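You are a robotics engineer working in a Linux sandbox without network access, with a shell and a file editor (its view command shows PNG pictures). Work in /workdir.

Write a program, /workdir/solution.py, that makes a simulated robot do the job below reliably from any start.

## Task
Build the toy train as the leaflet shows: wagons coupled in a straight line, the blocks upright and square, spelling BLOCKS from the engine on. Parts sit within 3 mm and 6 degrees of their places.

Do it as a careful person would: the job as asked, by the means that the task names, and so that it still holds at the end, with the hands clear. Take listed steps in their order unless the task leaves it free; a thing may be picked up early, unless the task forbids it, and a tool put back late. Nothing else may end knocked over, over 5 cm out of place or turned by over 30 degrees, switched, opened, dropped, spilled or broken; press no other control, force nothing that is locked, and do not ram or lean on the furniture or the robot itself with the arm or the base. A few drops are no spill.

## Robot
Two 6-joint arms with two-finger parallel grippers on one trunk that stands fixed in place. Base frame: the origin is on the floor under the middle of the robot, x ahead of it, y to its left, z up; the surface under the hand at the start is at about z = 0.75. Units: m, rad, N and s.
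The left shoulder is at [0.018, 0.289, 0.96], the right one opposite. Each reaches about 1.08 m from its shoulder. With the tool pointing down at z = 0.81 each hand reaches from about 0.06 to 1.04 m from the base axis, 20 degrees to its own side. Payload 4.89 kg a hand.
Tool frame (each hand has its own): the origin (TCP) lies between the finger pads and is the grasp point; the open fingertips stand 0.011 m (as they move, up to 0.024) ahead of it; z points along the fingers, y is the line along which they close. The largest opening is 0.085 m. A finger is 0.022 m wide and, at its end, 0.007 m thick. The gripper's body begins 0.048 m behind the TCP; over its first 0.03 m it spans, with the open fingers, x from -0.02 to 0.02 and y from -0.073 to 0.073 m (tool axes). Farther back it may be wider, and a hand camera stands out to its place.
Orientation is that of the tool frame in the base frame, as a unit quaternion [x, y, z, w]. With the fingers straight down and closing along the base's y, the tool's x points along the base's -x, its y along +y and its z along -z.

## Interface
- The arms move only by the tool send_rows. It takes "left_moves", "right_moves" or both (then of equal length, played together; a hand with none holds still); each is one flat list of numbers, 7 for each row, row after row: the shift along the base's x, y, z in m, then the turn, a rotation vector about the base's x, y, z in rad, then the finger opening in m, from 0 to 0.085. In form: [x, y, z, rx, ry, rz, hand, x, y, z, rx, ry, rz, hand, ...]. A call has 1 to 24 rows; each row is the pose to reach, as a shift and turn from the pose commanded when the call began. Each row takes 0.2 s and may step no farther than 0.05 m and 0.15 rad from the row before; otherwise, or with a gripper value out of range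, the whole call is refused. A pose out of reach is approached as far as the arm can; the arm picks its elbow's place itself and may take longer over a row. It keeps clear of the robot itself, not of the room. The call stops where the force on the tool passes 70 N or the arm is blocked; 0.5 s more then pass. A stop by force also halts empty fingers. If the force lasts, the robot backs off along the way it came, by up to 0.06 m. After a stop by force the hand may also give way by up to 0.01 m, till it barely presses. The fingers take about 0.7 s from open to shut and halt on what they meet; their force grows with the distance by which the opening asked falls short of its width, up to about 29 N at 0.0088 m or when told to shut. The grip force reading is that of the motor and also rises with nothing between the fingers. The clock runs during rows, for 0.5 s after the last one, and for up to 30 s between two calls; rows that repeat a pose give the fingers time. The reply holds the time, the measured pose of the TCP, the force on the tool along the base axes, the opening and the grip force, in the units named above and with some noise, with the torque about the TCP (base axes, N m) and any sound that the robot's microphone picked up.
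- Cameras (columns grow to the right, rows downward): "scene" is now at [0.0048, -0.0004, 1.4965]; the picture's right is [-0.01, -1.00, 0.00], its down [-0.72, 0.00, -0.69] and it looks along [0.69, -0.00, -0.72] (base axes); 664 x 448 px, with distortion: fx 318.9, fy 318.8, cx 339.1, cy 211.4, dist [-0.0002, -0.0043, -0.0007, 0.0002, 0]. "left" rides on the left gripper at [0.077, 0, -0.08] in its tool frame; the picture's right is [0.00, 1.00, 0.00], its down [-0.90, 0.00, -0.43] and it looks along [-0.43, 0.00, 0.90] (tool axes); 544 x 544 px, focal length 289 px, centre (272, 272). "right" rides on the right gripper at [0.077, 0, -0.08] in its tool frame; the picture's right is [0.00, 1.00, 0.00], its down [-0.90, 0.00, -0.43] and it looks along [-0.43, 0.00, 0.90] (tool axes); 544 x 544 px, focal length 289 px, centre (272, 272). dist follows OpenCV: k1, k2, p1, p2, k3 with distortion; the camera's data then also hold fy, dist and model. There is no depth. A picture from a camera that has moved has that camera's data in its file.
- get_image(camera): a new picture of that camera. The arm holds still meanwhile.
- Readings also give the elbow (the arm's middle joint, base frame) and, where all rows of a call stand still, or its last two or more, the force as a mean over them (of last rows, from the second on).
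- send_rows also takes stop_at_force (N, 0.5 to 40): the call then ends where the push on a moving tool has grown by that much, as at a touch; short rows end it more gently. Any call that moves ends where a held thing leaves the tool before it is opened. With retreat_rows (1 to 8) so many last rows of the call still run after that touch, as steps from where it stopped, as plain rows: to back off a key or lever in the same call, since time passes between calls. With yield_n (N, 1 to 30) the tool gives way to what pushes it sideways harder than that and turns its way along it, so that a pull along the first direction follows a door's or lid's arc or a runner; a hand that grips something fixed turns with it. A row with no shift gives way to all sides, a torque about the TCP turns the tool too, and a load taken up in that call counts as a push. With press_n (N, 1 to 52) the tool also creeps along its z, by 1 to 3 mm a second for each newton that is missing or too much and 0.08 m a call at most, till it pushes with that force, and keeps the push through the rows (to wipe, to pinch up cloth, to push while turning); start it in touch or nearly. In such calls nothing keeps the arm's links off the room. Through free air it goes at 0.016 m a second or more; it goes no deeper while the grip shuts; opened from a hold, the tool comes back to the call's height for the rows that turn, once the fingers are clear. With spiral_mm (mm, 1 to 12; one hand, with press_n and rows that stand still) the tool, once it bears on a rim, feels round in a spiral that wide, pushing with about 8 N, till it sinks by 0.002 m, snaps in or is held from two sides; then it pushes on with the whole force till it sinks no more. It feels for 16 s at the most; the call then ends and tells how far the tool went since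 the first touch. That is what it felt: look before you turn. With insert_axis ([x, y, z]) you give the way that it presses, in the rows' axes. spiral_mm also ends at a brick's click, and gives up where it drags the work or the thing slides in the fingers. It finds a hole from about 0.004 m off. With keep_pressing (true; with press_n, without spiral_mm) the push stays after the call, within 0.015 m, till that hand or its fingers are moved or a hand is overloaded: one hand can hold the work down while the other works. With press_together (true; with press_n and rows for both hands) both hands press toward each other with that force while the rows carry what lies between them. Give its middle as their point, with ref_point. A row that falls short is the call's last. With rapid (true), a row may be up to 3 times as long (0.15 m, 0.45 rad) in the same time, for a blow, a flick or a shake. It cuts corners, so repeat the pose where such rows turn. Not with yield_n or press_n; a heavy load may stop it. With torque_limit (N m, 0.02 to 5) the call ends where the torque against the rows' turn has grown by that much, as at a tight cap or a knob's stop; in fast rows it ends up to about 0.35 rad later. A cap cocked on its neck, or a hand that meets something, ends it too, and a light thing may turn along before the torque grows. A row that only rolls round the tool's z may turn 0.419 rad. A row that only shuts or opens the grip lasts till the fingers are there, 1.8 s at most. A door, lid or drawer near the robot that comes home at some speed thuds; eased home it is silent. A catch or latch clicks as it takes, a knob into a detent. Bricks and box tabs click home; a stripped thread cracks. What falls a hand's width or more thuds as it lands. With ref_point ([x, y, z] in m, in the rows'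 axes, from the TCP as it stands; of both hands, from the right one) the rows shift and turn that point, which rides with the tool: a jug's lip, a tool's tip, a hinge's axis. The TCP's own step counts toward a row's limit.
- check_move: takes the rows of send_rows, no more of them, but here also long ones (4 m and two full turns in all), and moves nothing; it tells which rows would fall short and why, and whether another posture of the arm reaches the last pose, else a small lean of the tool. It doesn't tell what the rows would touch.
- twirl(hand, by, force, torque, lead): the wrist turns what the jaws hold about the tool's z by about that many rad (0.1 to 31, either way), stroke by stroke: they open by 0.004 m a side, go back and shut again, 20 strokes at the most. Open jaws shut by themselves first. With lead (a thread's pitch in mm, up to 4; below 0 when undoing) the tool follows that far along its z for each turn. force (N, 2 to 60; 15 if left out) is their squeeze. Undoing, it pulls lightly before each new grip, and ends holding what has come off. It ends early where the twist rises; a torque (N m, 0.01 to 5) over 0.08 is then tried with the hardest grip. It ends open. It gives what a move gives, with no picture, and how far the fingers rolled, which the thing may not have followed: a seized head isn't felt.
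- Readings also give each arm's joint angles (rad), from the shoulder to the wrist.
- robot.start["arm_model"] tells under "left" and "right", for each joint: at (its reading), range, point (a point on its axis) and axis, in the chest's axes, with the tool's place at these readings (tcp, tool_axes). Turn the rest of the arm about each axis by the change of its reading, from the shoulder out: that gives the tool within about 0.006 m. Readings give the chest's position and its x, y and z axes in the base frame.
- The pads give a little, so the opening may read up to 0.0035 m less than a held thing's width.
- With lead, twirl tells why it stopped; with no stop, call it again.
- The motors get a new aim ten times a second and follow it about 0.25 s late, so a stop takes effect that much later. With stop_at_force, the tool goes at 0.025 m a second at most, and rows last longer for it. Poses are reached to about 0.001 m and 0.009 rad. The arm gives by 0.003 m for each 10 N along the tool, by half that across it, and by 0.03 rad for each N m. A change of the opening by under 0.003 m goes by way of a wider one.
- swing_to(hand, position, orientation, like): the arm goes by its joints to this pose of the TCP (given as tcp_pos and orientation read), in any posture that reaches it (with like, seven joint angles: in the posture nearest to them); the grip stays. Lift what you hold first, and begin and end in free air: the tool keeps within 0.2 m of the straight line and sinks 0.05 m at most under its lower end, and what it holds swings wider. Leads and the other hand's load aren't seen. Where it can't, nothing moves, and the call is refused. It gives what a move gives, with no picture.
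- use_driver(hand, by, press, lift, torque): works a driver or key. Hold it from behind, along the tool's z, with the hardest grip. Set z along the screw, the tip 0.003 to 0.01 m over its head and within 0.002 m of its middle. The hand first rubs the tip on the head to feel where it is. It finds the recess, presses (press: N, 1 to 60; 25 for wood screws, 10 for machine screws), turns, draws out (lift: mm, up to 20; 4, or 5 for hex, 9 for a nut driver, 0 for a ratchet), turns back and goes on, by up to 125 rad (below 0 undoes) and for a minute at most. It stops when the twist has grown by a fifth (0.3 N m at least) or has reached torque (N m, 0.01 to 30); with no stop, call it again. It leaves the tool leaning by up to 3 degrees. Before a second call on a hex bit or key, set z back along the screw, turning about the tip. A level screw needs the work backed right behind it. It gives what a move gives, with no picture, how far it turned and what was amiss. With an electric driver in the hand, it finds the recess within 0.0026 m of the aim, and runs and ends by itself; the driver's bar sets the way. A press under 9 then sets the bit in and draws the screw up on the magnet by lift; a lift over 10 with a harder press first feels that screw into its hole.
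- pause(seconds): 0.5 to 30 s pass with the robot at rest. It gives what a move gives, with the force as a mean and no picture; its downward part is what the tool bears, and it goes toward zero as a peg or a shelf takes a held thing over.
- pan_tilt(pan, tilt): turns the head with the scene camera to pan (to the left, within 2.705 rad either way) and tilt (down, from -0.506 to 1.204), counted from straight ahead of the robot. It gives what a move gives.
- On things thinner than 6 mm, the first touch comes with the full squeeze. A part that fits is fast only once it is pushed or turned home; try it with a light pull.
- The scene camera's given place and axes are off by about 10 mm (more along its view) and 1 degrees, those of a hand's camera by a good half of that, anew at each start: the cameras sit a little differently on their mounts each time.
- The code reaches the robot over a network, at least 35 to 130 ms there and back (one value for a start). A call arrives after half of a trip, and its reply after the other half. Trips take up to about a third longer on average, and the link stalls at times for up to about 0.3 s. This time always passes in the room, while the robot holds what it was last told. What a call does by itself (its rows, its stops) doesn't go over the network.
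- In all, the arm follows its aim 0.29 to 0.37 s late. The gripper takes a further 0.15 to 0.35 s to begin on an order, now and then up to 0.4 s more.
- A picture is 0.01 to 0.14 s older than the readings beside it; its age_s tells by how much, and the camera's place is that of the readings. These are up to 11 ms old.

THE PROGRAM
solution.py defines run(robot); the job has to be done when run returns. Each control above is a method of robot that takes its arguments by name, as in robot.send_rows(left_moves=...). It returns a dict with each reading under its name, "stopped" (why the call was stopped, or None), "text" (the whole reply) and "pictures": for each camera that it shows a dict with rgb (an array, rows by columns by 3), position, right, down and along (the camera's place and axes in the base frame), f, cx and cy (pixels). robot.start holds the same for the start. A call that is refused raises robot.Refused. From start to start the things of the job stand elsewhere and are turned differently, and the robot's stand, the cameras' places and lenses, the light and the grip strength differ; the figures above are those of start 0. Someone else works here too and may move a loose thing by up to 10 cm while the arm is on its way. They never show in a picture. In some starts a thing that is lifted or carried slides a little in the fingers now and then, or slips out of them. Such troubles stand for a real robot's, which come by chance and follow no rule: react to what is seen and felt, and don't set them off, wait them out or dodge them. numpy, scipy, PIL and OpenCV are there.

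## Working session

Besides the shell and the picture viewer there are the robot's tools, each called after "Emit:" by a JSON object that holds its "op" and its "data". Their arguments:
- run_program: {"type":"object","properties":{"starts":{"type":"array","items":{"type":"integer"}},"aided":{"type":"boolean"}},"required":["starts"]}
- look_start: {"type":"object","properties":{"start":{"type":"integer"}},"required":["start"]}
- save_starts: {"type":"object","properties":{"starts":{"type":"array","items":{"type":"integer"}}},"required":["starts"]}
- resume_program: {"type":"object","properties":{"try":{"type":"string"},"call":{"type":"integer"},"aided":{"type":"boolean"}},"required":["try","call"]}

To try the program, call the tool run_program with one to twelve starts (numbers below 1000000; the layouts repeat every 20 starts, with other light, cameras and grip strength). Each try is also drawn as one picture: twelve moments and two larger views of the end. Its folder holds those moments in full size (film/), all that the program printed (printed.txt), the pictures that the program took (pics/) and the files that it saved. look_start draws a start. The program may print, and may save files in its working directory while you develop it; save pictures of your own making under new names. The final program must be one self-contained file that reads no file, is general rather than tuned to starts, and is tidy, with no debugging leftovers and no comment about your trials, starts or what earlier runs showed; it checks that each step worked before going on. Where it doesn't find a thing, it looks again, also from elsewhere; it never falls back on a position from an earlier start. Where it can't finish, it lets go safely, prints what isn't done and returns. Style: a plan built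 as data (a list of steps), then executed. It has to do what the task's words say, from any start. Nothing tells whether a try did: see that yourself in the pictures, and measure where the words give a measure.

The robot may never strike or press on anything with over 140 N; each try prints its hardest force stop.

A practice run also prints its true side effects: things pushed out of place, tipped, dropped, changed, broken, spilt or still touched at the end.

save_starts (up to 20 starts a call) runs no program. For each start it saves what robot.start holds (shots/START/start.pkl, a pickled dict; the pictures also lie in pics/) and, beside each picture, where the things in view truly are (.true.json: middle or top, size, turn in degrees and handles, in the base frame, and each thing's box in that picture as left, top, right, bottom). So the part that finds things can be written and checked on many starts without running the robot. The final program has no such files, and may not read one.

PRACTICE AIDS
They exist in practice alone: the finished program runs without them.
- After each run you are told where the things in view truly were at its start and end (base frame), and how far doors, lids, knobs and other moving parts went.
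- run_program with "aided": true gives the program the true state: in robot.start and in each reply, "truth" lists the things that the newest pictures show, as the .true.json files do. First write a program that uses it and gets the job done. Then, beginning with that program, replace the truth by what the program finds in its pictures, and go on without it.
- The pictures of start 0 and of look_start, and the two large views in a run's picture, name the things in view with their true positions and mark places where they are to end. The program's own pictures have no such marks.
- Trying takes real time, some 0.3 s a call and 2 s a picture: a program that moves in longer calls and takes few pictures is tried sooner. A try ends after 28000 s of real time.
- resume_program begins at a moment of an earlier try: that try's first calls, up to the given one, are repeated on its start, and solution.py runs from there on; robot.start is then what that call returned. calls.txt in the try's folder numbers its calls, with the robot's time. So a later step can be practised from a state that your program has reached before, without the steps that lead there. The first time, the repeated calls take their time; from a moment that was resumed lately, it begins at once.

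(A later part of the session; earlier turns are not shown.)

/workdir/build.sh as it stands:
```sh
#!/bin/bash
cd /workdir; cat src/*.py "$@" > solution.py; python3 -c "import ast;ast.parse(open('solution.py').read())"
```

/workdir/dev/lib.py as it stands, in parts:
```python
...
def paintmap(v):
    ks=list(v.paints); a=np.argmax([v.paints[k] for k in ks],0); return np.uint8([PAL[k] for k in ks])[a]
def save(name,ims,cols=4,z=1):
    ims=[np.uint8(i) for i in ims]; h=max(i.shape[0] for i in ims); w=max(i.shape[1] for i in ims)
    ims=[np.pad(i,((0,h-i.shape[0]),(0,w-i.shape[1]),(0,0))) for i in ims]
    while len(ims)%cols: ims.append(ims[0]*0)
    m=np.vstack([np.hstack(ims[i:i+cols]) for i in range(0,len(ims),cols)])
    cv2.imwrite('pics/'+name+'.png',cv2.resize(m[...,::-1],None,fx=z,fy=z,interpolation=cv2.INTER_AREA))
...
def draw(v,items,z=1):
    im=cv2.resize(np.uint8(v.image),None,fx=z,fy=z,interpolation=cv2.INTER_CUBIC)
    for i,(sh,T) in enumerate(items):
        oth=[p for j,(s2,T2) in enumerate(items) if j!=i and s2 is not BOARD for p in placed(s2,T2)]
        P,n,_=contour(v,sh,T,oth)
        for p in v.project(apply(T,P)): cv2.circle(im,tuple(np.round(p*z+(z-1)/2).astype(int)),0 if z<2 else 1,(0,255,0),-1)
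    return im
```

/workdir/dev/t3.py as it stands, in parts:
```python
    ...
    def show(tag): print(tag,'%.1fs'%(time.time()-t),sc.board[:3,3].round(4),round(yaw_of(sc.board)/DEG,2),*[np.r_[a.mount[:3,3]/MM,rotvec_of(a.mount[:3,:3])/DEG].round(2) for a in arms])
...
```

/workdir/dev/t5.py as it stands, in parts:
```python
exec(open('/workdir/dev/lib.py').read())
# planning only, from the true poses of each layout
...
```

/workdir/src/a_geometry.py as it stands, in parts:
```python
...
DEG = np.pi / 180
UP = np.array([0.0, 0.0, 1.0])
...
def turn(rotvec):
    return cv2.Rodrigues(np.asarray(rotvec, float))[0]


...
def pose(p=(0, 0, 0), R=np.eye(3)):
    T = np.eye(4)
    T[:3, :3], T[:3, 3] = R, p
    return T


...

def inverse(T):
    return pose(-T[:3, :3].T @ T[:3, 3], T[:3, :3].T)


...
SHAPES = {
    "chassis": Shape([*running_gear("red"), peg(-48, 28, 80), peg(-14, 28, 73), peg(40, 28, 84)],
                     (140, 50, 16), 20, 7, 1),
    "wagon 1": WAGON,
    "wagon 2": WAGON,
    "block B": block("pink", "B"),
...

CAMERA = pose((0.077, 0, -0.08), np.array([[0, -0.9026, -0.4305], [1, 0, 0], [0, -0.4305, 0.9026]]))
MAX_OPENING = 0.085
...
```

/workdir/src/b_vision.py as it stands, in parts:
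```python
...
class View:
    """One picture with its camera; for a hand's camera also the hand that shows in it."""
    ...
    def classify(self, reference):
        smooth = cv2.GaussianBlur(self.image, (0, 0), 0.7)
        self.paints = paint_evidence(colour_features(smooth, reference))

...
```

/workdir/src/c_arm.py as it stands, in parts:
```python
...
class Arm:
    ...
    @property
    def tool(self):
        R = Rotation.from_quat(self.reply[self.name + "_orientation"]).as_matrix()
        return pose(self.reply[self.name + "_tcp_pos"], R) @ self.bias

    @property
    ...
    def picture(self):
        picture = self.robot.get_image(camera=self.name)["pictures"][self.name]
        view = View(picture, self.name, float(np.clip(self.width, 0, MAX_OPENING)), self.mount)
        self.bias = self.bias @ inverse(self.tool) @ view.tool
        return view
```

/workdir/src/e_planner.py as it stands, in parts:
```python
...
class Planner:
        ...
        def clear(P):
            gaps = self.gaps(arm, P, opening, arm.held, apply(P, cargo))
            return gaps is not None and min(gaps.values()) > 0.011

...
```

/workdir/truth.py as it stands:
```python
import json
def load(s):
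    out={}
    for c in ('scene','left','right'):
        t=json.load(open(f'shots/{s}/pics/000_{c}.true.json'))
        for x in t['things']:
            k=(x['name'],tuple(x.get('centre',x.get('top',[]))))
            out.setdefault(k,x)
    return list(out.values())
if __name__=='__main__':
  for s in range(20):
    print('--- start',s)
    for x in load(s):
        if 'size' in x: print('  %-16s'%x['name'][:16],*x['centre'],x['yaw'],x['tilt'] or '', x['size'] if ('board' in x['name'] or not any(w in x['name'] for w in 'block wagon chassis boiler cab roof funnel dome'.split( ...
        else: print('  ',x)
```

Emit:
{"op": "run_program", "data": {"starts": [4]}}

```text
start 4: the program crashed; ended at 122 s after 54 calls; force stops 0; side effects: none; picture: runs/007_start4/film.png
truly, at the start (base frame, m): red-wheeled engine chassis middle [0.612, 0.178, 0.801], turned -90.0 degrees; train wagon middle [0.766, -0.017, 0.787], turned 111.0 degrees; train wagon middle [0.582, -0.097, 0.787], turned 40.0 degrees; black boiler middle [0.525, 0.176, 0.776], turned 137.0 degrees; red cab middle [0.668, 0.313, 0.782], turned 138.0 degrees; white roof middle [0.806, 0.222, 0.767], turned -162.0 degrees; grey funnel middle [0.825, 0.352, 0.775], turned -32.0 degrees; gold dome middle [0.656, 0.414, 0.77], turned 33.0 degrees; pink peg block middle [0.664, -0.218, 0.777], turned -90.0 degrees; orange peg block middle [0.659, -0.422, 0.777], turned 1.0 degrees; yellow peg block middle [0.459, -0.23, 0.777], turned 5.0 degrees; green peg block middle [0.465, 0.096, 0.777], turned -176.0 degrees; blue peg block middle [0.45, -0.305, 0.777], turned 75.0 degrees; purple peg block middle [0.682, -0.313, 0.777], turned -21.0 degrees; base tier left door middle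 [0.557, 0.482, 0.871], turned to 0.0 degrees (shut 0.0, open 150.0); base tier door frame middle [0.666, 0.482, 0.846], turned to 90.0 degrees (shut 0.0, open 90.0)
truly, at the end (base frame, m): red-wheeled engine chassis middle [0.612, 0.178, 0.801], turned -90.0 degrees; train wagon middle [0.766, -0.017, 0.787], turned 111.0 degrees; train wagon middle [0.582, -0.097, 0.787], turned 40.0 degrees; black boiler middle [0.503, 0.284, 0.776], turned 85.0 degrees; red cab middle [0.668, 0.313, 0.782], turned 138.0 degrees; white roof middle [0.806, 0.222, 0.767], turned -162.0 degrees; grey funnel middle [0.825, 0.352, 0.775], turned -32.0 degrees; pink peg block middle [0.664, -0.218, 0.777], turned -90.0 degrees; orange peg block middle [0.659, -0.422, 0.777], turned 1.0 degrees; yellow peg block middle [0.459, -0.23, 0.777], turned 5.0 degrees; green peg block middle [0.465, 0.096, 0.777], turned -176.0 degrees; blue peg block middle [0.45, -0.305, 0.777], turned 75.0 degrees; purple peg block middle [0.682, -0.313, 0.777], turned -21.0 degrees; base tier left door middle [0.557, 0.482, 0.871], turned to 0.0 degrees (shut 0.0, open 150.0); base tier door frame middle [0.666, 0.482, 0.846], turned to 90.0 degrees (shut 0.0, open 90.0); blue work board middle [0.642, 0.01, 0.754], turned -90.0 degrees
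truly, parts that move: base tier left door turns from 0 (shut) to 150 (open) degrees: 0 at the start, 0 to 0 on the way, 0 at the end; base tier door frame turns from 0 (shut) to 90 (open) degrees: 90 at the start, 90 to 90 on the way, 90 at the end; base tier front snap bead slides from 0 (shut) to 4 (open) mm: 0 at the start, 0 to 0 on the way, 0 at the end; base tier left side panel turns from 0 (shut) to 90 (open) degrees: 90 at the start, 90 to 90 on the way, 90 at the end
chassis: the boiler is not where it was
Traceback (most recent call last):
  File "solution.py", line 1703, in run
    try: _run(robot)
         ~~~~^^^^^^^
  File "solution.py", line 1660, in run
    if not builder.carry_out(step):
           ~~~~~~~~~~~~~~~~~^^^^^^
  File "solution.py", line 1644, in carry_out
    self.advance(step)
    ~~~~~~~~~~~~^^^^^^
  File "solution.py", line 1634, in advance
    self.put(move, step if move.arrives else None)
    ~~~~~~~~^^^^^^^^^^^^^^^^^^^^^^^^^^^^^^^^^^^^^^
  File "solution.py", line 1673, in g
    r = f(self, *a, **k)
  File "solution.py", line 1542, in put
    self.release(arm, move.put.opening)
    ~~~~~~~~~~~~^^^^^^^^^^^^^^^^^^^^^^^
  File "solution.py", line 1673, in g
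    r = f(self, *a, **k)
  File "solution.py", line 1559, in release
    self.go(arm, shifted(arm.aim, HOVER * UP))
    ~~~~~~~^^^^^^^^^^^^^^^^^^^^^^^^^^^^^^^^^^^
  File "solution.py", line 1372, in go
    stopped = arm.move(*waypoints)
  File "solution.py", line 829, in move
    return self.send([T for A, B in legs for T in (*self.between(A, B, stride), B)], **options)
           ~~~~~~~~~^^^^^^^^^^^^^^^^^^^^^^^^^^^^^^^^^^^^^^^^^^^^^^^^^^^^^^^^^^^^^^^^^^^^^^^^^^^
  File "solution.py", line 1673, in g
    r = f(self, *a, **k)
  File "solution.py", line 820, in send
    self.reply = self.robot.send_rows(**{self.name + "_moves": np.ravel(rows).tolist()}, **options)
                 ~~~~~~~~~~~~~~~~~~~~^^^^^^^^^^^^^^^^^^^^^^^^^^^^^^^^^^^^^^^^^^^^^^^^^^^^^^^^^^^^^^
Refused: row 1 steps farther than a row can; nothing moved
```

```bash
cd /workdir; wc -l src/*; tail -n +15 runs/007_start4/log.txt; tail -5 runs/007_start4/calls.txt | cut -c1-300
```

```text
  260 src/a_geometry.py
  462 src/b_vision.py
  134 src/c_arm.py
  209 src/d_scene.py
  248 src/e_planner.py
  349 src/f_builder.py
 1662 total
   find wagon 2 True (0.86, array([ 0.5853, -0.0948,  0.7785]), 39.6, array([0., 0., 1.]))
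   find block B True (0.93, array([ 0.6645, -0.2179,  0.7766]), -0.2, array([0., 0., 1.]))
   find block L True (0.92, array([ 0.6595, -0.4218,  0.7766]), 1.8, array([0., 0., 1.]))
   find block O True (0.91, array([ 0.4594, -0.2299,  0.7766]), 5.0, array([ 0., -0.,  1.]))
   find block C True (0.86, array([0.4652, 0.0967, 0.7766]), 4.0, array([0., 0., 1.]))
   find block K True (0.81, array([ 0.4506, -0.3049,  0.7766]), 75.2, array([ 0., -0.,  1.]))
   find block S True (0.91, array([ 0.6826, -0.3129,  0.7766]), 68.9, array([ 0., -0.,  1.]))
   find cab True (0.92, array([0.6683, 0.3138, 0.7816]), 48.0, array([-0., -0.,  1.]))
   find boiler True (0.79, array([0.5254, 0.1768, 0.7756]), 137.5, array([-0., -0.,  1.]))
   find roof True (0.91, array([0.8064, 0.2227, 0.7666]), 17.9, array([-0.,  0.,  1.]))
   find funnel True (0.84, array([0.825 , 0.3528, 0.7746]), -121.7, array([0., 0., 1.]))
   find dome True (0.95, array([0.6562, 0.4148, 0.7696]), 60.3, array([0., 0., 1.]))
PICK boiler left cost 1.8 STAGE [0.502 0.211 0.758] tilts 0 0 at [0.5253 0.1767 0.7753]
  look 12 left t=87 aim-tool [ 2.3 -0.8 -0.2] prev err []
   track boiler False 0.0 [0. 0. 0. 0. 0. 0.] 1
RECOVER <run_path>.Setback: the boiler is not where it was
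  look 13 left t=91 aim-tool [ 0.3 -1.3 -0.7] prev err []
  look 14 left t=94 aim-tool [-0.4 -1.6 -1.6] prev err []
  look 15 left t=100 aim-tool [ 0.1 -1.1 -1.4] prev err []
   track chassis True 0.92 [-0.1  0.2 -0.   0.  -0.  -0.1] 3
   track wagon 1 True 0.8 [ 0.2  0.2 -0.   0.  -0.   0.1] 1
   track wagon 2 True 0.88 [-0.3  0.4 -0.  -0.  -0.  -0.1] 2
   track block B True 0.85 [ 0.1  0.2 -0.  -0.   0.   0. ] 1
   track block C True 0.85 [-0.3  0.1 -0.   0.  -0.   0.1] 3
   track cab True 0.9 [0.  0.1 0.  0.  0.  0. ] 2
   track roof True 0.8 [ 0.2  0.2  0.  -0.   0.  -0.2] 3
   track dome True 0.85 [-0.3 -0.  -0.   0.   0.   0. ] 2
   find boiler True (0.75, array([0.5326, 0.2694, 0.7754]), 138.1, array([-0., -0.,  1.]))
PICK boiler left cost 1.3 STAGE [0.502 0.286 0.758] tilts 7 7 at [0.5326 0.2694 0.7754]
  look 16 left t=105 aim-tool [-0.3 -0.8 -0.3] prev err []
   track boiler True 0.85 [-0.1 -0.2  0.   0.  -0.   0.1] 1
   send left {'stop_at_force': 6} t=110 z 0.7910 F [ 0.9  0.8 -0.2] w 0.0564 
   fingers 0.0240 -> 0.0382 F 30.3 [-0.1, 0.0, 0.1]
   grip boiler 0.84 [-0.2  0.2 -1.2 -0.2  0.4 -0.2] w 0.0382
  look 17 left t=112 aim-tool [ 0.1 -1.3 -0.7] prev err []
 PUT
   grip boiler 0.92 [-0.2 -0.1  0.2  0.2  0.   0.2] w 0.0382
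  look 18 left t=116 aim-tool [-0.4 -0.8 -1.3] prev err []
   grip boiler 0.86 [ 0.2  0.  -0.2  0.   0.1 -0. ] w 0.0382
  look 19 left t=118 aim-tool [ 0.4  0.3 -0.7] prev err []
   send left {'stop_at_force': 6} t=120 z 0.7914 F [ 0.7  0.2 -0.7] w 0.0382 stopped in row 3 (left hand): the force on the tool changed by as much as was asked; the commanded pose now li
   release; left -3.9 err [ 0.8  0.9 -4.6 -0.2 -0.  -0.3]
   fingers 0.0560 -> 0.0567 F 0.0 [0.9, -1.2, 0.4]
cpu 36.037823455
49 116.6 s get_image
50 118.1 s send_rows
51 118.3 s get_image
52 119.8 s send_rows
53 121.3 s send_rows
```

```bash
cd /workdir && python3 - <<'E'
s=open('src/c_arm.py').read()
s=s.replace('''    def tool(self):
        R = Rotation.from_quat(self.reply[self.name + "_orientation"]).as_matrix()
        return pose(self.reply[self.name + "_tcp_pos"], R) @ self.bias
''','''    def reading(self):
        R = Rotation.from_quat(self.reply[self.name + "_orientation"]).as_matrix()
        return pose(self.reply[self.name + "_tcp_pos"], R)

    @property
    def tool(self):
        return self.reading @ self.bias
''')
s=s.replace("self.bias = self.bias @ inverse(self.tool) @ view.tool","self.bias = inverse(self.reading) @ view.tool")
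open('src/c_arm.py','w').write(s)
s=open('src/a_geometry.py').read()
s=s.replace("np.array([[0, -0.9026, -0.4305], [1, 0, 0], [0, -0.4305, 0.9026]]))","turn((0, -25.5 * DEG, 0)) @ turn(np.pi / 2 * UP))")
s=s.replace('''def inverse(T):
    return pose(-T[:3, :3].T @ T[:3, 3], T[:3, :3].T)''','''def inverse(T):
    return np.linalg.inv(T)''')
open('src/a_geometry.py','w').write(s)
exec(s); print(CAMERA.round(4))
E
./build.sh dev/x_log.py
```

```text
[[ 0.     -0.9026 -0.4305  0.077 ]
 [ 1.      0.      0.      0.    ]
 [ 0.     -0.4305  0.9026 -0.08  ]
 [ 0.      0.      0.      1.    ]]
```

Emit:
{"op": "run_program", "data": {"starts": [4]}}

```text
start 4: the program crashed; ended at 253 s after 140 calls; force stops 1, the hardest at 70 N; side effects: base front is still touched; picture: runs/008_start4/film.png
truly, at the start (base frame, m): red-wheeled engine chassis middle [0.612, 0.178, 0.801], turned -90.0 degrees; train wagon middle [0.766, -0.017, 0.787], turned 111.0 degrees; train wagon middle [0.582, -0.097, 0.787], turned 40.0 degrees; black boiler middle [0.525, 0.176, 0.776], turned 137.0 degrees; red cab middle [0.668, 0.313, 0.782], turned 138.0 degrees; white roof middle [0.806, 0.222, 0.767], turned -162.0 degrees; grey funnel middle [0.825, 0.352, 0.775], turned -32.0 degrees; gold dome middle [0.656, 0.414, 0.77], turned 33.0 degrees; pink peg block middle [0.664, -0.218, 0.777], turned -90.0 degrees; orange peg block middle [0.659, -0.422, 0.777], turned 1.0 degrees; yellow peg block middle [0.459, -0.23, 0.777], turned 5.0 degrees; green peg block middle [0.465, 0.096, 0.777], turned -176.0 degrees; blue peg block middle [0.45, -0.305, 0.777], turned 75.0 degrees; purple peg block middle [0.682, -0.313, 0.777], turned -21.0 degrees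; base tier left door middle [0.557, 0.482, 0.871], turned to 0.0 degrees (shut 0.0, open 150.0); base tier door frame middle [0.666, 0.482, 0.846], turned to 90.0 degrees (shut 0.0, open 90.0)
truly, at the end (base frame, m): red-wheeled engine chassis middle [0.583, 0.178, 0.801], turned -90.0 degrees; train wagon middle [0.766, -0.017, 0.787], turned 111.0 degrees; train wagon middle [0.582, -0.097, 0.787], turned 40.0 degrees; black boiler middle [0.584, 0.221, 0.804], turned 90.0 degrees; red cab middle [0.584, 0.15, 0.81], turned 90.0 degrees; white roof middle [0.806, 0.222, 0.767], turned -162.0 degrees; grey funnel middle [0.584, 0.238, 0.837], turned -68.0 degrees; gold dome middle [0.701, 0.344, 0.77], turned 38.0 degrees; pink peg block middle [0.664, -0.218, 0.777], turned -90.0 degrees; orange peg block middle [0.659, -0.422, 0.777], turned 1.0 degrees; yellow peg block middle [0.459, -0.23, 0.777], turned 5.0 degrees; green peg block middle [0.465, 0.096, 0.777], turned -176.0 degrees; blue peg block middle [0.45, -0.305, 0.777], turned 75.0 degrees; purple peg block middle [0.682, -0.313, 0.777], turned -21.0 degrees; base tier front snap bead middle [0.666, 0.484, 0.967], slid to 0.0 (shut 0.0, open 0.004); base tier left door middle [0.557, 0.482, 0.871], turned to 0.0 degrees (shut 0.0, open 150.0)
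truly, parts that move: base tier left door turns from 0 (shut) to 150 (open) degrees: 0 at the start, 0 to 0 on the way, 0 at the end; base tier door frame turns from 0 (shut) to 90 (open) degrees: 90 at the start, 89.9 to 90 on the way, 90 at the end; base tier front snap bead slides from 0 (shut) to 4 (open) mm: 0 at the start, 0 to 0 on the way, 0 at the end; base tier left side panel turns from 0 (shut) to 90 (open) degrees: 90 at the start, 90 to 90 on the way, 90 at the end; base tier right door turns from 0 (shut) to 150 (open) degrees: 0 at the start, 0 to 0 on the way, 0 at the end
dome: the fingers did not close on the dome
Traceback (most recent call last):
  File "solution.py", line 1648, in carry_out
    self.advance(step)
    ~~~~~~~~~~~~^^^^^^
  File "solution.py", line 1637, in advance
    self.pick(name, move)
    ~~~~~~~~~^^^^^^^^^^^^
  File "solution.py", line 1677, in g
    r = f(self, *a, **k)
  File "solution.py", line 1497, in pick
    raise Setback(f"the fingers did not close on the {name}")
<run_path>.Setback: the fingers did not close on the dome

During handling of the above exception, another exception occurred:

Traceback (most recent call last):
  File "solution.py", line 1707, in run
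    try: _run(robot)
         ~~~~^^^^^^^
  File "solution.py", line 1664, in run
    if not builder.carry_out(step):
           ~~~~~~~~~~~~~~~~~^^^^^^
  File "solution.py", line 1651, in carry_out
    self.recover()
    ~~~~~~~~~~~~^^
  File "solution.py", line 1677, in g
    r = f(self, *a, **k)
  File "solution.py", line 1578, in recover
    self.take_stock(self.look_around(self.focus), self.focus)
                    ~~~~~~~~~~~~~~~~^^^^^^^^^^^^
  File "solution.py", line 1430, in look_around
    for view in self.look_from(arm, point, 0.3, bearing, slant, self.scene.board[2, 3] + 0.16)]
                ~~~~~~~~~~~~~~^^^^^^^^^^^^^^^^^^^^^^^^^^^^^^^^^^^^^^^^^^^^^^^^^^^^^^^^^^^^^^^^
  File "solution.py", line 1417, in look_from
    self.travel(arm, T)
    ~~~~~~~~~~~^^^^^^^^
  File "solution.py", line 1373, in travel
    self.go(arm, *self.planner.way(arm, T))
    ~~~~~~~^^^^^^^^^^^^^^^^^^^^^^^^^^^^^^^^
  File "solution.py", line 1378, in go
    raise Setback(f"the {arm.name} arm was stopped: {stopped}")
<run_path>.Setback: the left arm was stopped: stopped in row 6 (left hand): the force on the tool passed its limit at 70 N (the readings are from after the stop); the commanded pose is now the measured one
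```

```bash
cd /workdir; sed -n '/PICK chassis/,$p' runs/008_start4/log.txt | cut -c1-150
```

```text
PICK chassis left cost 0.0 arrives tilts 0 0 at [0.6122 0.1907 0.7785]
  look 17 left t=112 aim-tool [ 0.1 -0.   1.6] prev err []
   track chassis True 0.94 [ 0.   0.2  0.  -0.  -0.  -0. ] 1
   send left {'stop_at_force': 6} t=116 z 0.7949 F [ 0.6  0.3 -0.2] w 0.068 
   fingers 0.0360 -> 0.0501 F 29.5 [-0.1, 0.8, 0.5]
   grip chassis 0.94 [ 0.3 -0.   1.9 -0.2  0.2 -0. ] w 0.0501
  look 18 left t=118 aim-tool [ 0.4  0.4 -0.3] prev err []
 PUT
   grip chassis 0.94 [ 0.  -0.   0.1 -0.  -0.1 -0. ] w 0.0501
  look 19 left t=122 aim-tool [0.3 0.4 0.3] prev err []
   grip chassis 0.92 [-0.   0.  -0.1  0.   0.1  0. ] w 0.0501
  look 20 left t=123 aim-tool [ 0.9 -0.2  0.1] prev err []
   grip chassis 0.93 [ 0. -0.  0.  0. -0.  0.] w 0.0501
  look 21 left t=125 aim-tool [0.7 0.2 0.1] prev err [ 0.7 -0.7 -5.3 -0.2 -0.2  0. ]
   grip chassis 0.93 [-0. -0.  0.  0. -0. -0.] w 0.0501
  look 22 left t=126 aim-tool [0.4 0.8 0.4] prev err [-0.3  0.5 -5.1  0.3  0.3 -0. ]
   grip chassis 0.93 [ 0. -0.  0.  0. -0.  0.] w 0.0501
  look 23 left t=128 aim-tool [0.7 0.1 0.5] prev err [-0.3  0.6 -4.7 -0.2 -0.2 -0. ]
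   send left {'stop_at_force': 6} t=130 z 0.7957 F [ 0.7 -0.7 -0.3] w 0.0501 stopped in row 3 (left hand): the force on the tool changed by as much as
   release; left 0.9 err [ 0.2 -0.7 -4.9  0.2  0.2 -0. ]
   fingers 0.0680 -> 0.0683 F 0.0 [0.0, 0.2, 0.7]
  look 24 left t=133 aim-tool [-1.1 -0.8  0.5] prev err [ 0.2 -0.7 -4.9  0.2  0.2 -0. ]
   track chassis True 0.94 [ 0.9  0.2  0.   0.  -0.   0. ] 1
PICK boiler left cost 0.0 arrives tilts 0 0 at [0.5018 0.212  0.7756]
  look 25 left t=136 aim-tool [-2.4 -0.8  1.1] prev err []
   track boiler True 0.79 [ 0.3  0.3 -0.   0.   0.   0.2] 1
   send left {'stop_at_force': 6} t=141 z 0.7918 F [-0.1 -0.2  0.9] w 0.0564 
   fingers 0.0240 -> 0.0382 F 29.8 [0.2, 0.0, -0.1]
   grip boiler 0.84 [ 0.4 -0.   0.1  0.1  0.7  0. ] w 0.0382
  look 26 left t=143 aim-tool [-0.1 -0.  -0.2] prev err []
 PUT
   grip boiler 0.94 [-0.4 -0.   0.4  0.1 -0.2 -0. ] w 0.0382
  look 27 left t=147 aim-tool [-0.2 -1.8  0.1] prev err []
   track chassis True 0.95 [ 0.3 -0.2  0.   0.   0.  -0.1] 1
   grip boiler 0.94 [-0.   0.  -0.  -0.1 -0.   0.1] w 0.0382
  look 28 left t=148 aim-tool [ 1.2 -1.5  0. ] prev err []
   grip boiler 0.94 [ 0.  0.  0. -0. -0. -0.] w 0.0382
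  look 29 left t=150 aim-tool [ 0.8 -1.1  0. ] prev err [  1.4   0.4 -57.1  -0.1   0.2   0. ]
   grip boiler 0.95 [-0. -0.  0.  0. -0. -0.] w 0.0382
  look 30 left t=152 aim-tool [ 0.4 -0.8  0.1] prev err [ -0.5   0.3 -57.   -0.1   0.1  -0. ]
   grip boiler 0.95 [ 0.  0.  0. -0. -0.  0.] w 0.0382
  look 31 left t=153 aim-tool [-0.1 -0.5  0.1] prev err [ -0.5   0.3 -57.   -0.1   0.1  -0. ]
   send left {'stop_at_force': 6} t=157 z 0.8206 F [ 0.5 -0.6  1.1] w 0.0382 stopped in row 16 (left hand): the force on the tool changed by as much a
   release; left 0.3 err [ -0.5   0.3 -57.   -0.1   0.1  -0. ]
   fingers 0.0560 -> 0.0562 F 0.1 [0.2, -0.4, 0.3]
  look 32 left t=160 aim-tool [ 1.2  0.  -1. ] prev err [ -0.5   0.3 -57.   -0.1   0.1  -0. ]
   track chassis True 0.95 [-0.2  0.4  0.   0.  -0.   0. ] 1
   track boiler True 0.93 [ 0.6 -0.  -0.   0.   0.   0. ] 1
PICK cab left cost 0.4 arrives tilts 0 0 at [0.6683 0.3139 0.7816]
  look 33 left t=165 aim-tool [-0.5 -0.7 -0.6] prev err []
   track cab True 0.91 [-0.4  0.2 -0.   0.   0.  -0.1] 1
   send left {'stop_at_force': 6} t=170 z 0.7946 F [ 0.8 -1.   0. ] w 0.0601 
   fingers 0.0280 -> 0.0422 F 29.5 [-0.3, 0.6, 0.1]
   grip cab 0.96 [ 0.1  0.1 -0.9  0.   0.6 -0.1] w 0.0422
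  look 34 left t=172 aim-tool [1.4 0.2 0.2] prev err []
 PUT
   grip cab 0.97 [-0.1 -0.1 -0.   0.3 -0.3 -0.1] w 0.0422
  look 35 left t=176 aim-tool [-0.2 -0.2 -0. ] prev err []
   track chassis True 0.91 [ 0.3 -0.4  0.   0.   0.   0.1] 1
   grip cab 0.94 [-0.1  0.  -0.  -0.1 -0.2  0.2] w 0.0422
  look 36 left t=178 aim-tool [ 1.6 -0.1 -0.8] prev err []
   grip cab 0.93 [-0.  -0.   0.   0.   0.   0.1] w 0.0422
  look 37 left t=179 aim-tool [ 0.8  0.3 -0.4] prev err [  1.7   0.2 -61.8   0.4   0.1   0.1]
   grip cab 0.93 [ 0.  0. -0.  0.  0.  0.] w 0.0422
  look 38 left t=181 aim-tool [-0.   0.8 -0. ] prev err [ -0.8   0.4 -60.5  -0.2   0.2   0.1]
   grip cab 0.93 [-0.  -0.  -0.   0.  -0.1  0.1] w 0.0422
  look 39 left t=182 aim-tool [0.2 0.  0.8] prev err [ -0.8   0.4 -60.6  -0.2   0.1   0.2]
   send left {'stop_at_force': 6} t=187 z 0.8227 F [0.8 0.5 0.9] w 0.0422 stopped in row 17 (left hand): the force on the tool changed by as much as w
   release; left 0.3 err [  0.2  -0.7 -60.2   0.4   0.1   0.2]
   fingers 0.0600 -> 0.0606 F 0.0 [-0.9, -0.1, 0.3]
  look 40 left t=190 aim-tool [-0.4  0.3  0.5] prev err [  0.2  -0.7 -60.2   0.4   0.1   0.2]
   track chassis True 0.9 [-0.1  0.2  0.   0.  -0.   0.1] 1
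   track cab True 0.82 [ 0.   0.5 -0.  -0.  -0.   0.1] 1
PICK funnel left cost 0.7 arrives tilts 7 8 at [0.8251 0.353  0.7746]
  look 41 left t=196 aim-tool [1.6 1.8 0.5] prev err []
   track funnel True 0.79 [-0.2 -0.3  0.  -0.  -0.  -0. ] 1
   send left {'stop_at_force': 6} t=201 z 0.7913 F [ 0.2  0.3 -0.2] w 0.0464 
   fingers 0.0139 -> 0.0268 F 30.1 [0.7, 0.3, -0.9]
   grip funnel 0.87 [-0.2  0.1  0.3 -0.9  0.5 -0.1] w 0.0268
  look 42 left t=203 aim-tool [0.5 0.2 0.6] prev err []
 PUT
   grip funnel 0.73 [ 0.5 -0.1 -0.4  0.1  0.7  0. ] w 0.0268
  look 43 left t=208 aim-tool [ 0.8 -0.4  1.8] prev err []
   track chassis True 0.95 [-0.1  0.1  0.   0.  -0.  -0.2] 1
   grip funnel 0.82 [-0.5  0.1  0.4 -0.2 -0.4 -0. ] w 0.0264
  look 44 left t=210 aim-tool [ 0.9 -0.1  1.1] prev err []
   grip funnel 0.83 [ 0.   0.   0.  -0.1  0.  -0. ] w 0.0264
  look 45 left t=211 aim-tool [ 0.9 -0.5  0.9] prev err [  0.1   0.8 -23.2   0.6   0.    0. ]
   send left {'stop_at_force': 6} t=214 z 0.8532 F [-1.  -0.1  1.1] w 0.0264 
   release; left -1.1 err [ -0.1  -0.3 -23.2   0.1   0.1   0. ]
   fingers 0.0460 -> 0.0462 F 0.0 [0.3, -0.6, -0.4]
  look 46 left t=217 aim-tool [ 1.1 -1.2 -0.3] prev err [ -0.1  -0.3 -23.2   0.1   0.1   0. ]
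   track chassis True 0.93 [ 0.   0.2  0.   0.  -0.  -0.2] 1
   track funnel True 0.64 [ 0.6 -0.   0.  -0.   0.  -0. ] 1
PICK dome left cost 4.6 arrives tilts 15 15 at [0.6561 0.4149 0.7696]
  look 47 left t=227 aim-tool [ 0.6  0.3 -0. ] prev err []
   track dome True 0.81 [-0.1 -0.4 -0.  -0.   0.   0. ] 1
   send left {'stop_at_force': 6} t=232 z 0.7882 F [-1.1 -0.4 -0.2] w 0.0423 
   fingers 0.0099 -> 0.0092 F 0.2 [-0.4, -0.7, 0.3]
RECOVER <run_path>.Setback: the fingers did not close on the dome
   fingers 0.0252 -> 0.0254 F 0.1 [1.0, 0.0, 0.5]
  look 48 left t=241 aim-tool [-0.6  0.   0.3] prev err []
  look 49 left t=246 aim-tool [ 0.5 -1.4  0.3] prev err []
   send left {} t=253 z 0.9785 F [-0.3  1.   2.9] w 0.0851 stopped in row 6 (left hand): the force on the tool passed its limit at 70 N (the readings 
cpu 65.235185951
```

```bash
cd /workdir && cat >> dev/lib.py <<'E'
def looks(run):
    out=[]
    with open(f'runs/{run}/looks.pkl','rb') as f:
        while True:
            try: out.append(pickle.load(f))
            except EOFError: return out
def toview(p):
    g=p['given']; v=View(dict(rgb=cv2.imdecode(p['image'],1),f=289.0,cx=272,cy=272,position=g[:3,3],right=g[:3,0],down=g[:3,1],along=g[:3,2]),p['hand'],float(np.clip(p['width'],0,.085)),inverse(g)@p['pose'])
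    v.classify(p['colour']); return v
E
cat > dev/show.py <<'E'
exec(open('/workdir/dev/lib.py').read())
# show.py run i j k ... [z=1] [crop=u0,v0,u1,v1]
opt=dict(a.split('=') for a in sys.argv[2:] if '=' in a); L=looks(sys.argv[1]); z=int(opt.get('z',1)); c=[int(x)*z for x in opt.get('crop','0,0,544,470').split(',')]
ims=[]
for i in [int(a) for a in sys.argv[2:] if '=' not in a]:
    p=L[i]; v=toview(p); im=draw(v,[(SHAPES[n],T) for n,T in p['poses'].items() if 'raw' not in opt],z)
    if 'paint' in opt: im=cv2.resize(paintmap(v)*v.clear[...,None],None,fx=z,fy=z,interpolation=0)
    im=im[c[1]:c[3],c[0]:c[2]].copy(); cv2.putText(im,str(i),(5,20),0,.7,(255,255,0),2); ims.append(im)
save('m',ims,int(opt.get('cols',min(3,len(ims)))))
E
python3 dev/show.py 008_start4 44 47 48; sed -n '125,141p' runs/008_start4/calls.txt | cut -c1-100 | tr '\n' ';'
```

```text
125 216.7 s send_rows;126 216.8 s get_image;127 224.5 s send_rows;128 227.0 s send_rows;129 227.1 s get_image;130 229.1 s send_rows;131 232.4 s send_rows;132 233.9 s send_rows;133 235.4 s send_rows;134 237.0 s send_rows;135 241.2 s send_rows;136 241.3 s get_image;137 245.6 s send_rows;138 245.7 s get_image;139 250.9 s send_rows;140 252.7 s send_rows;
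```

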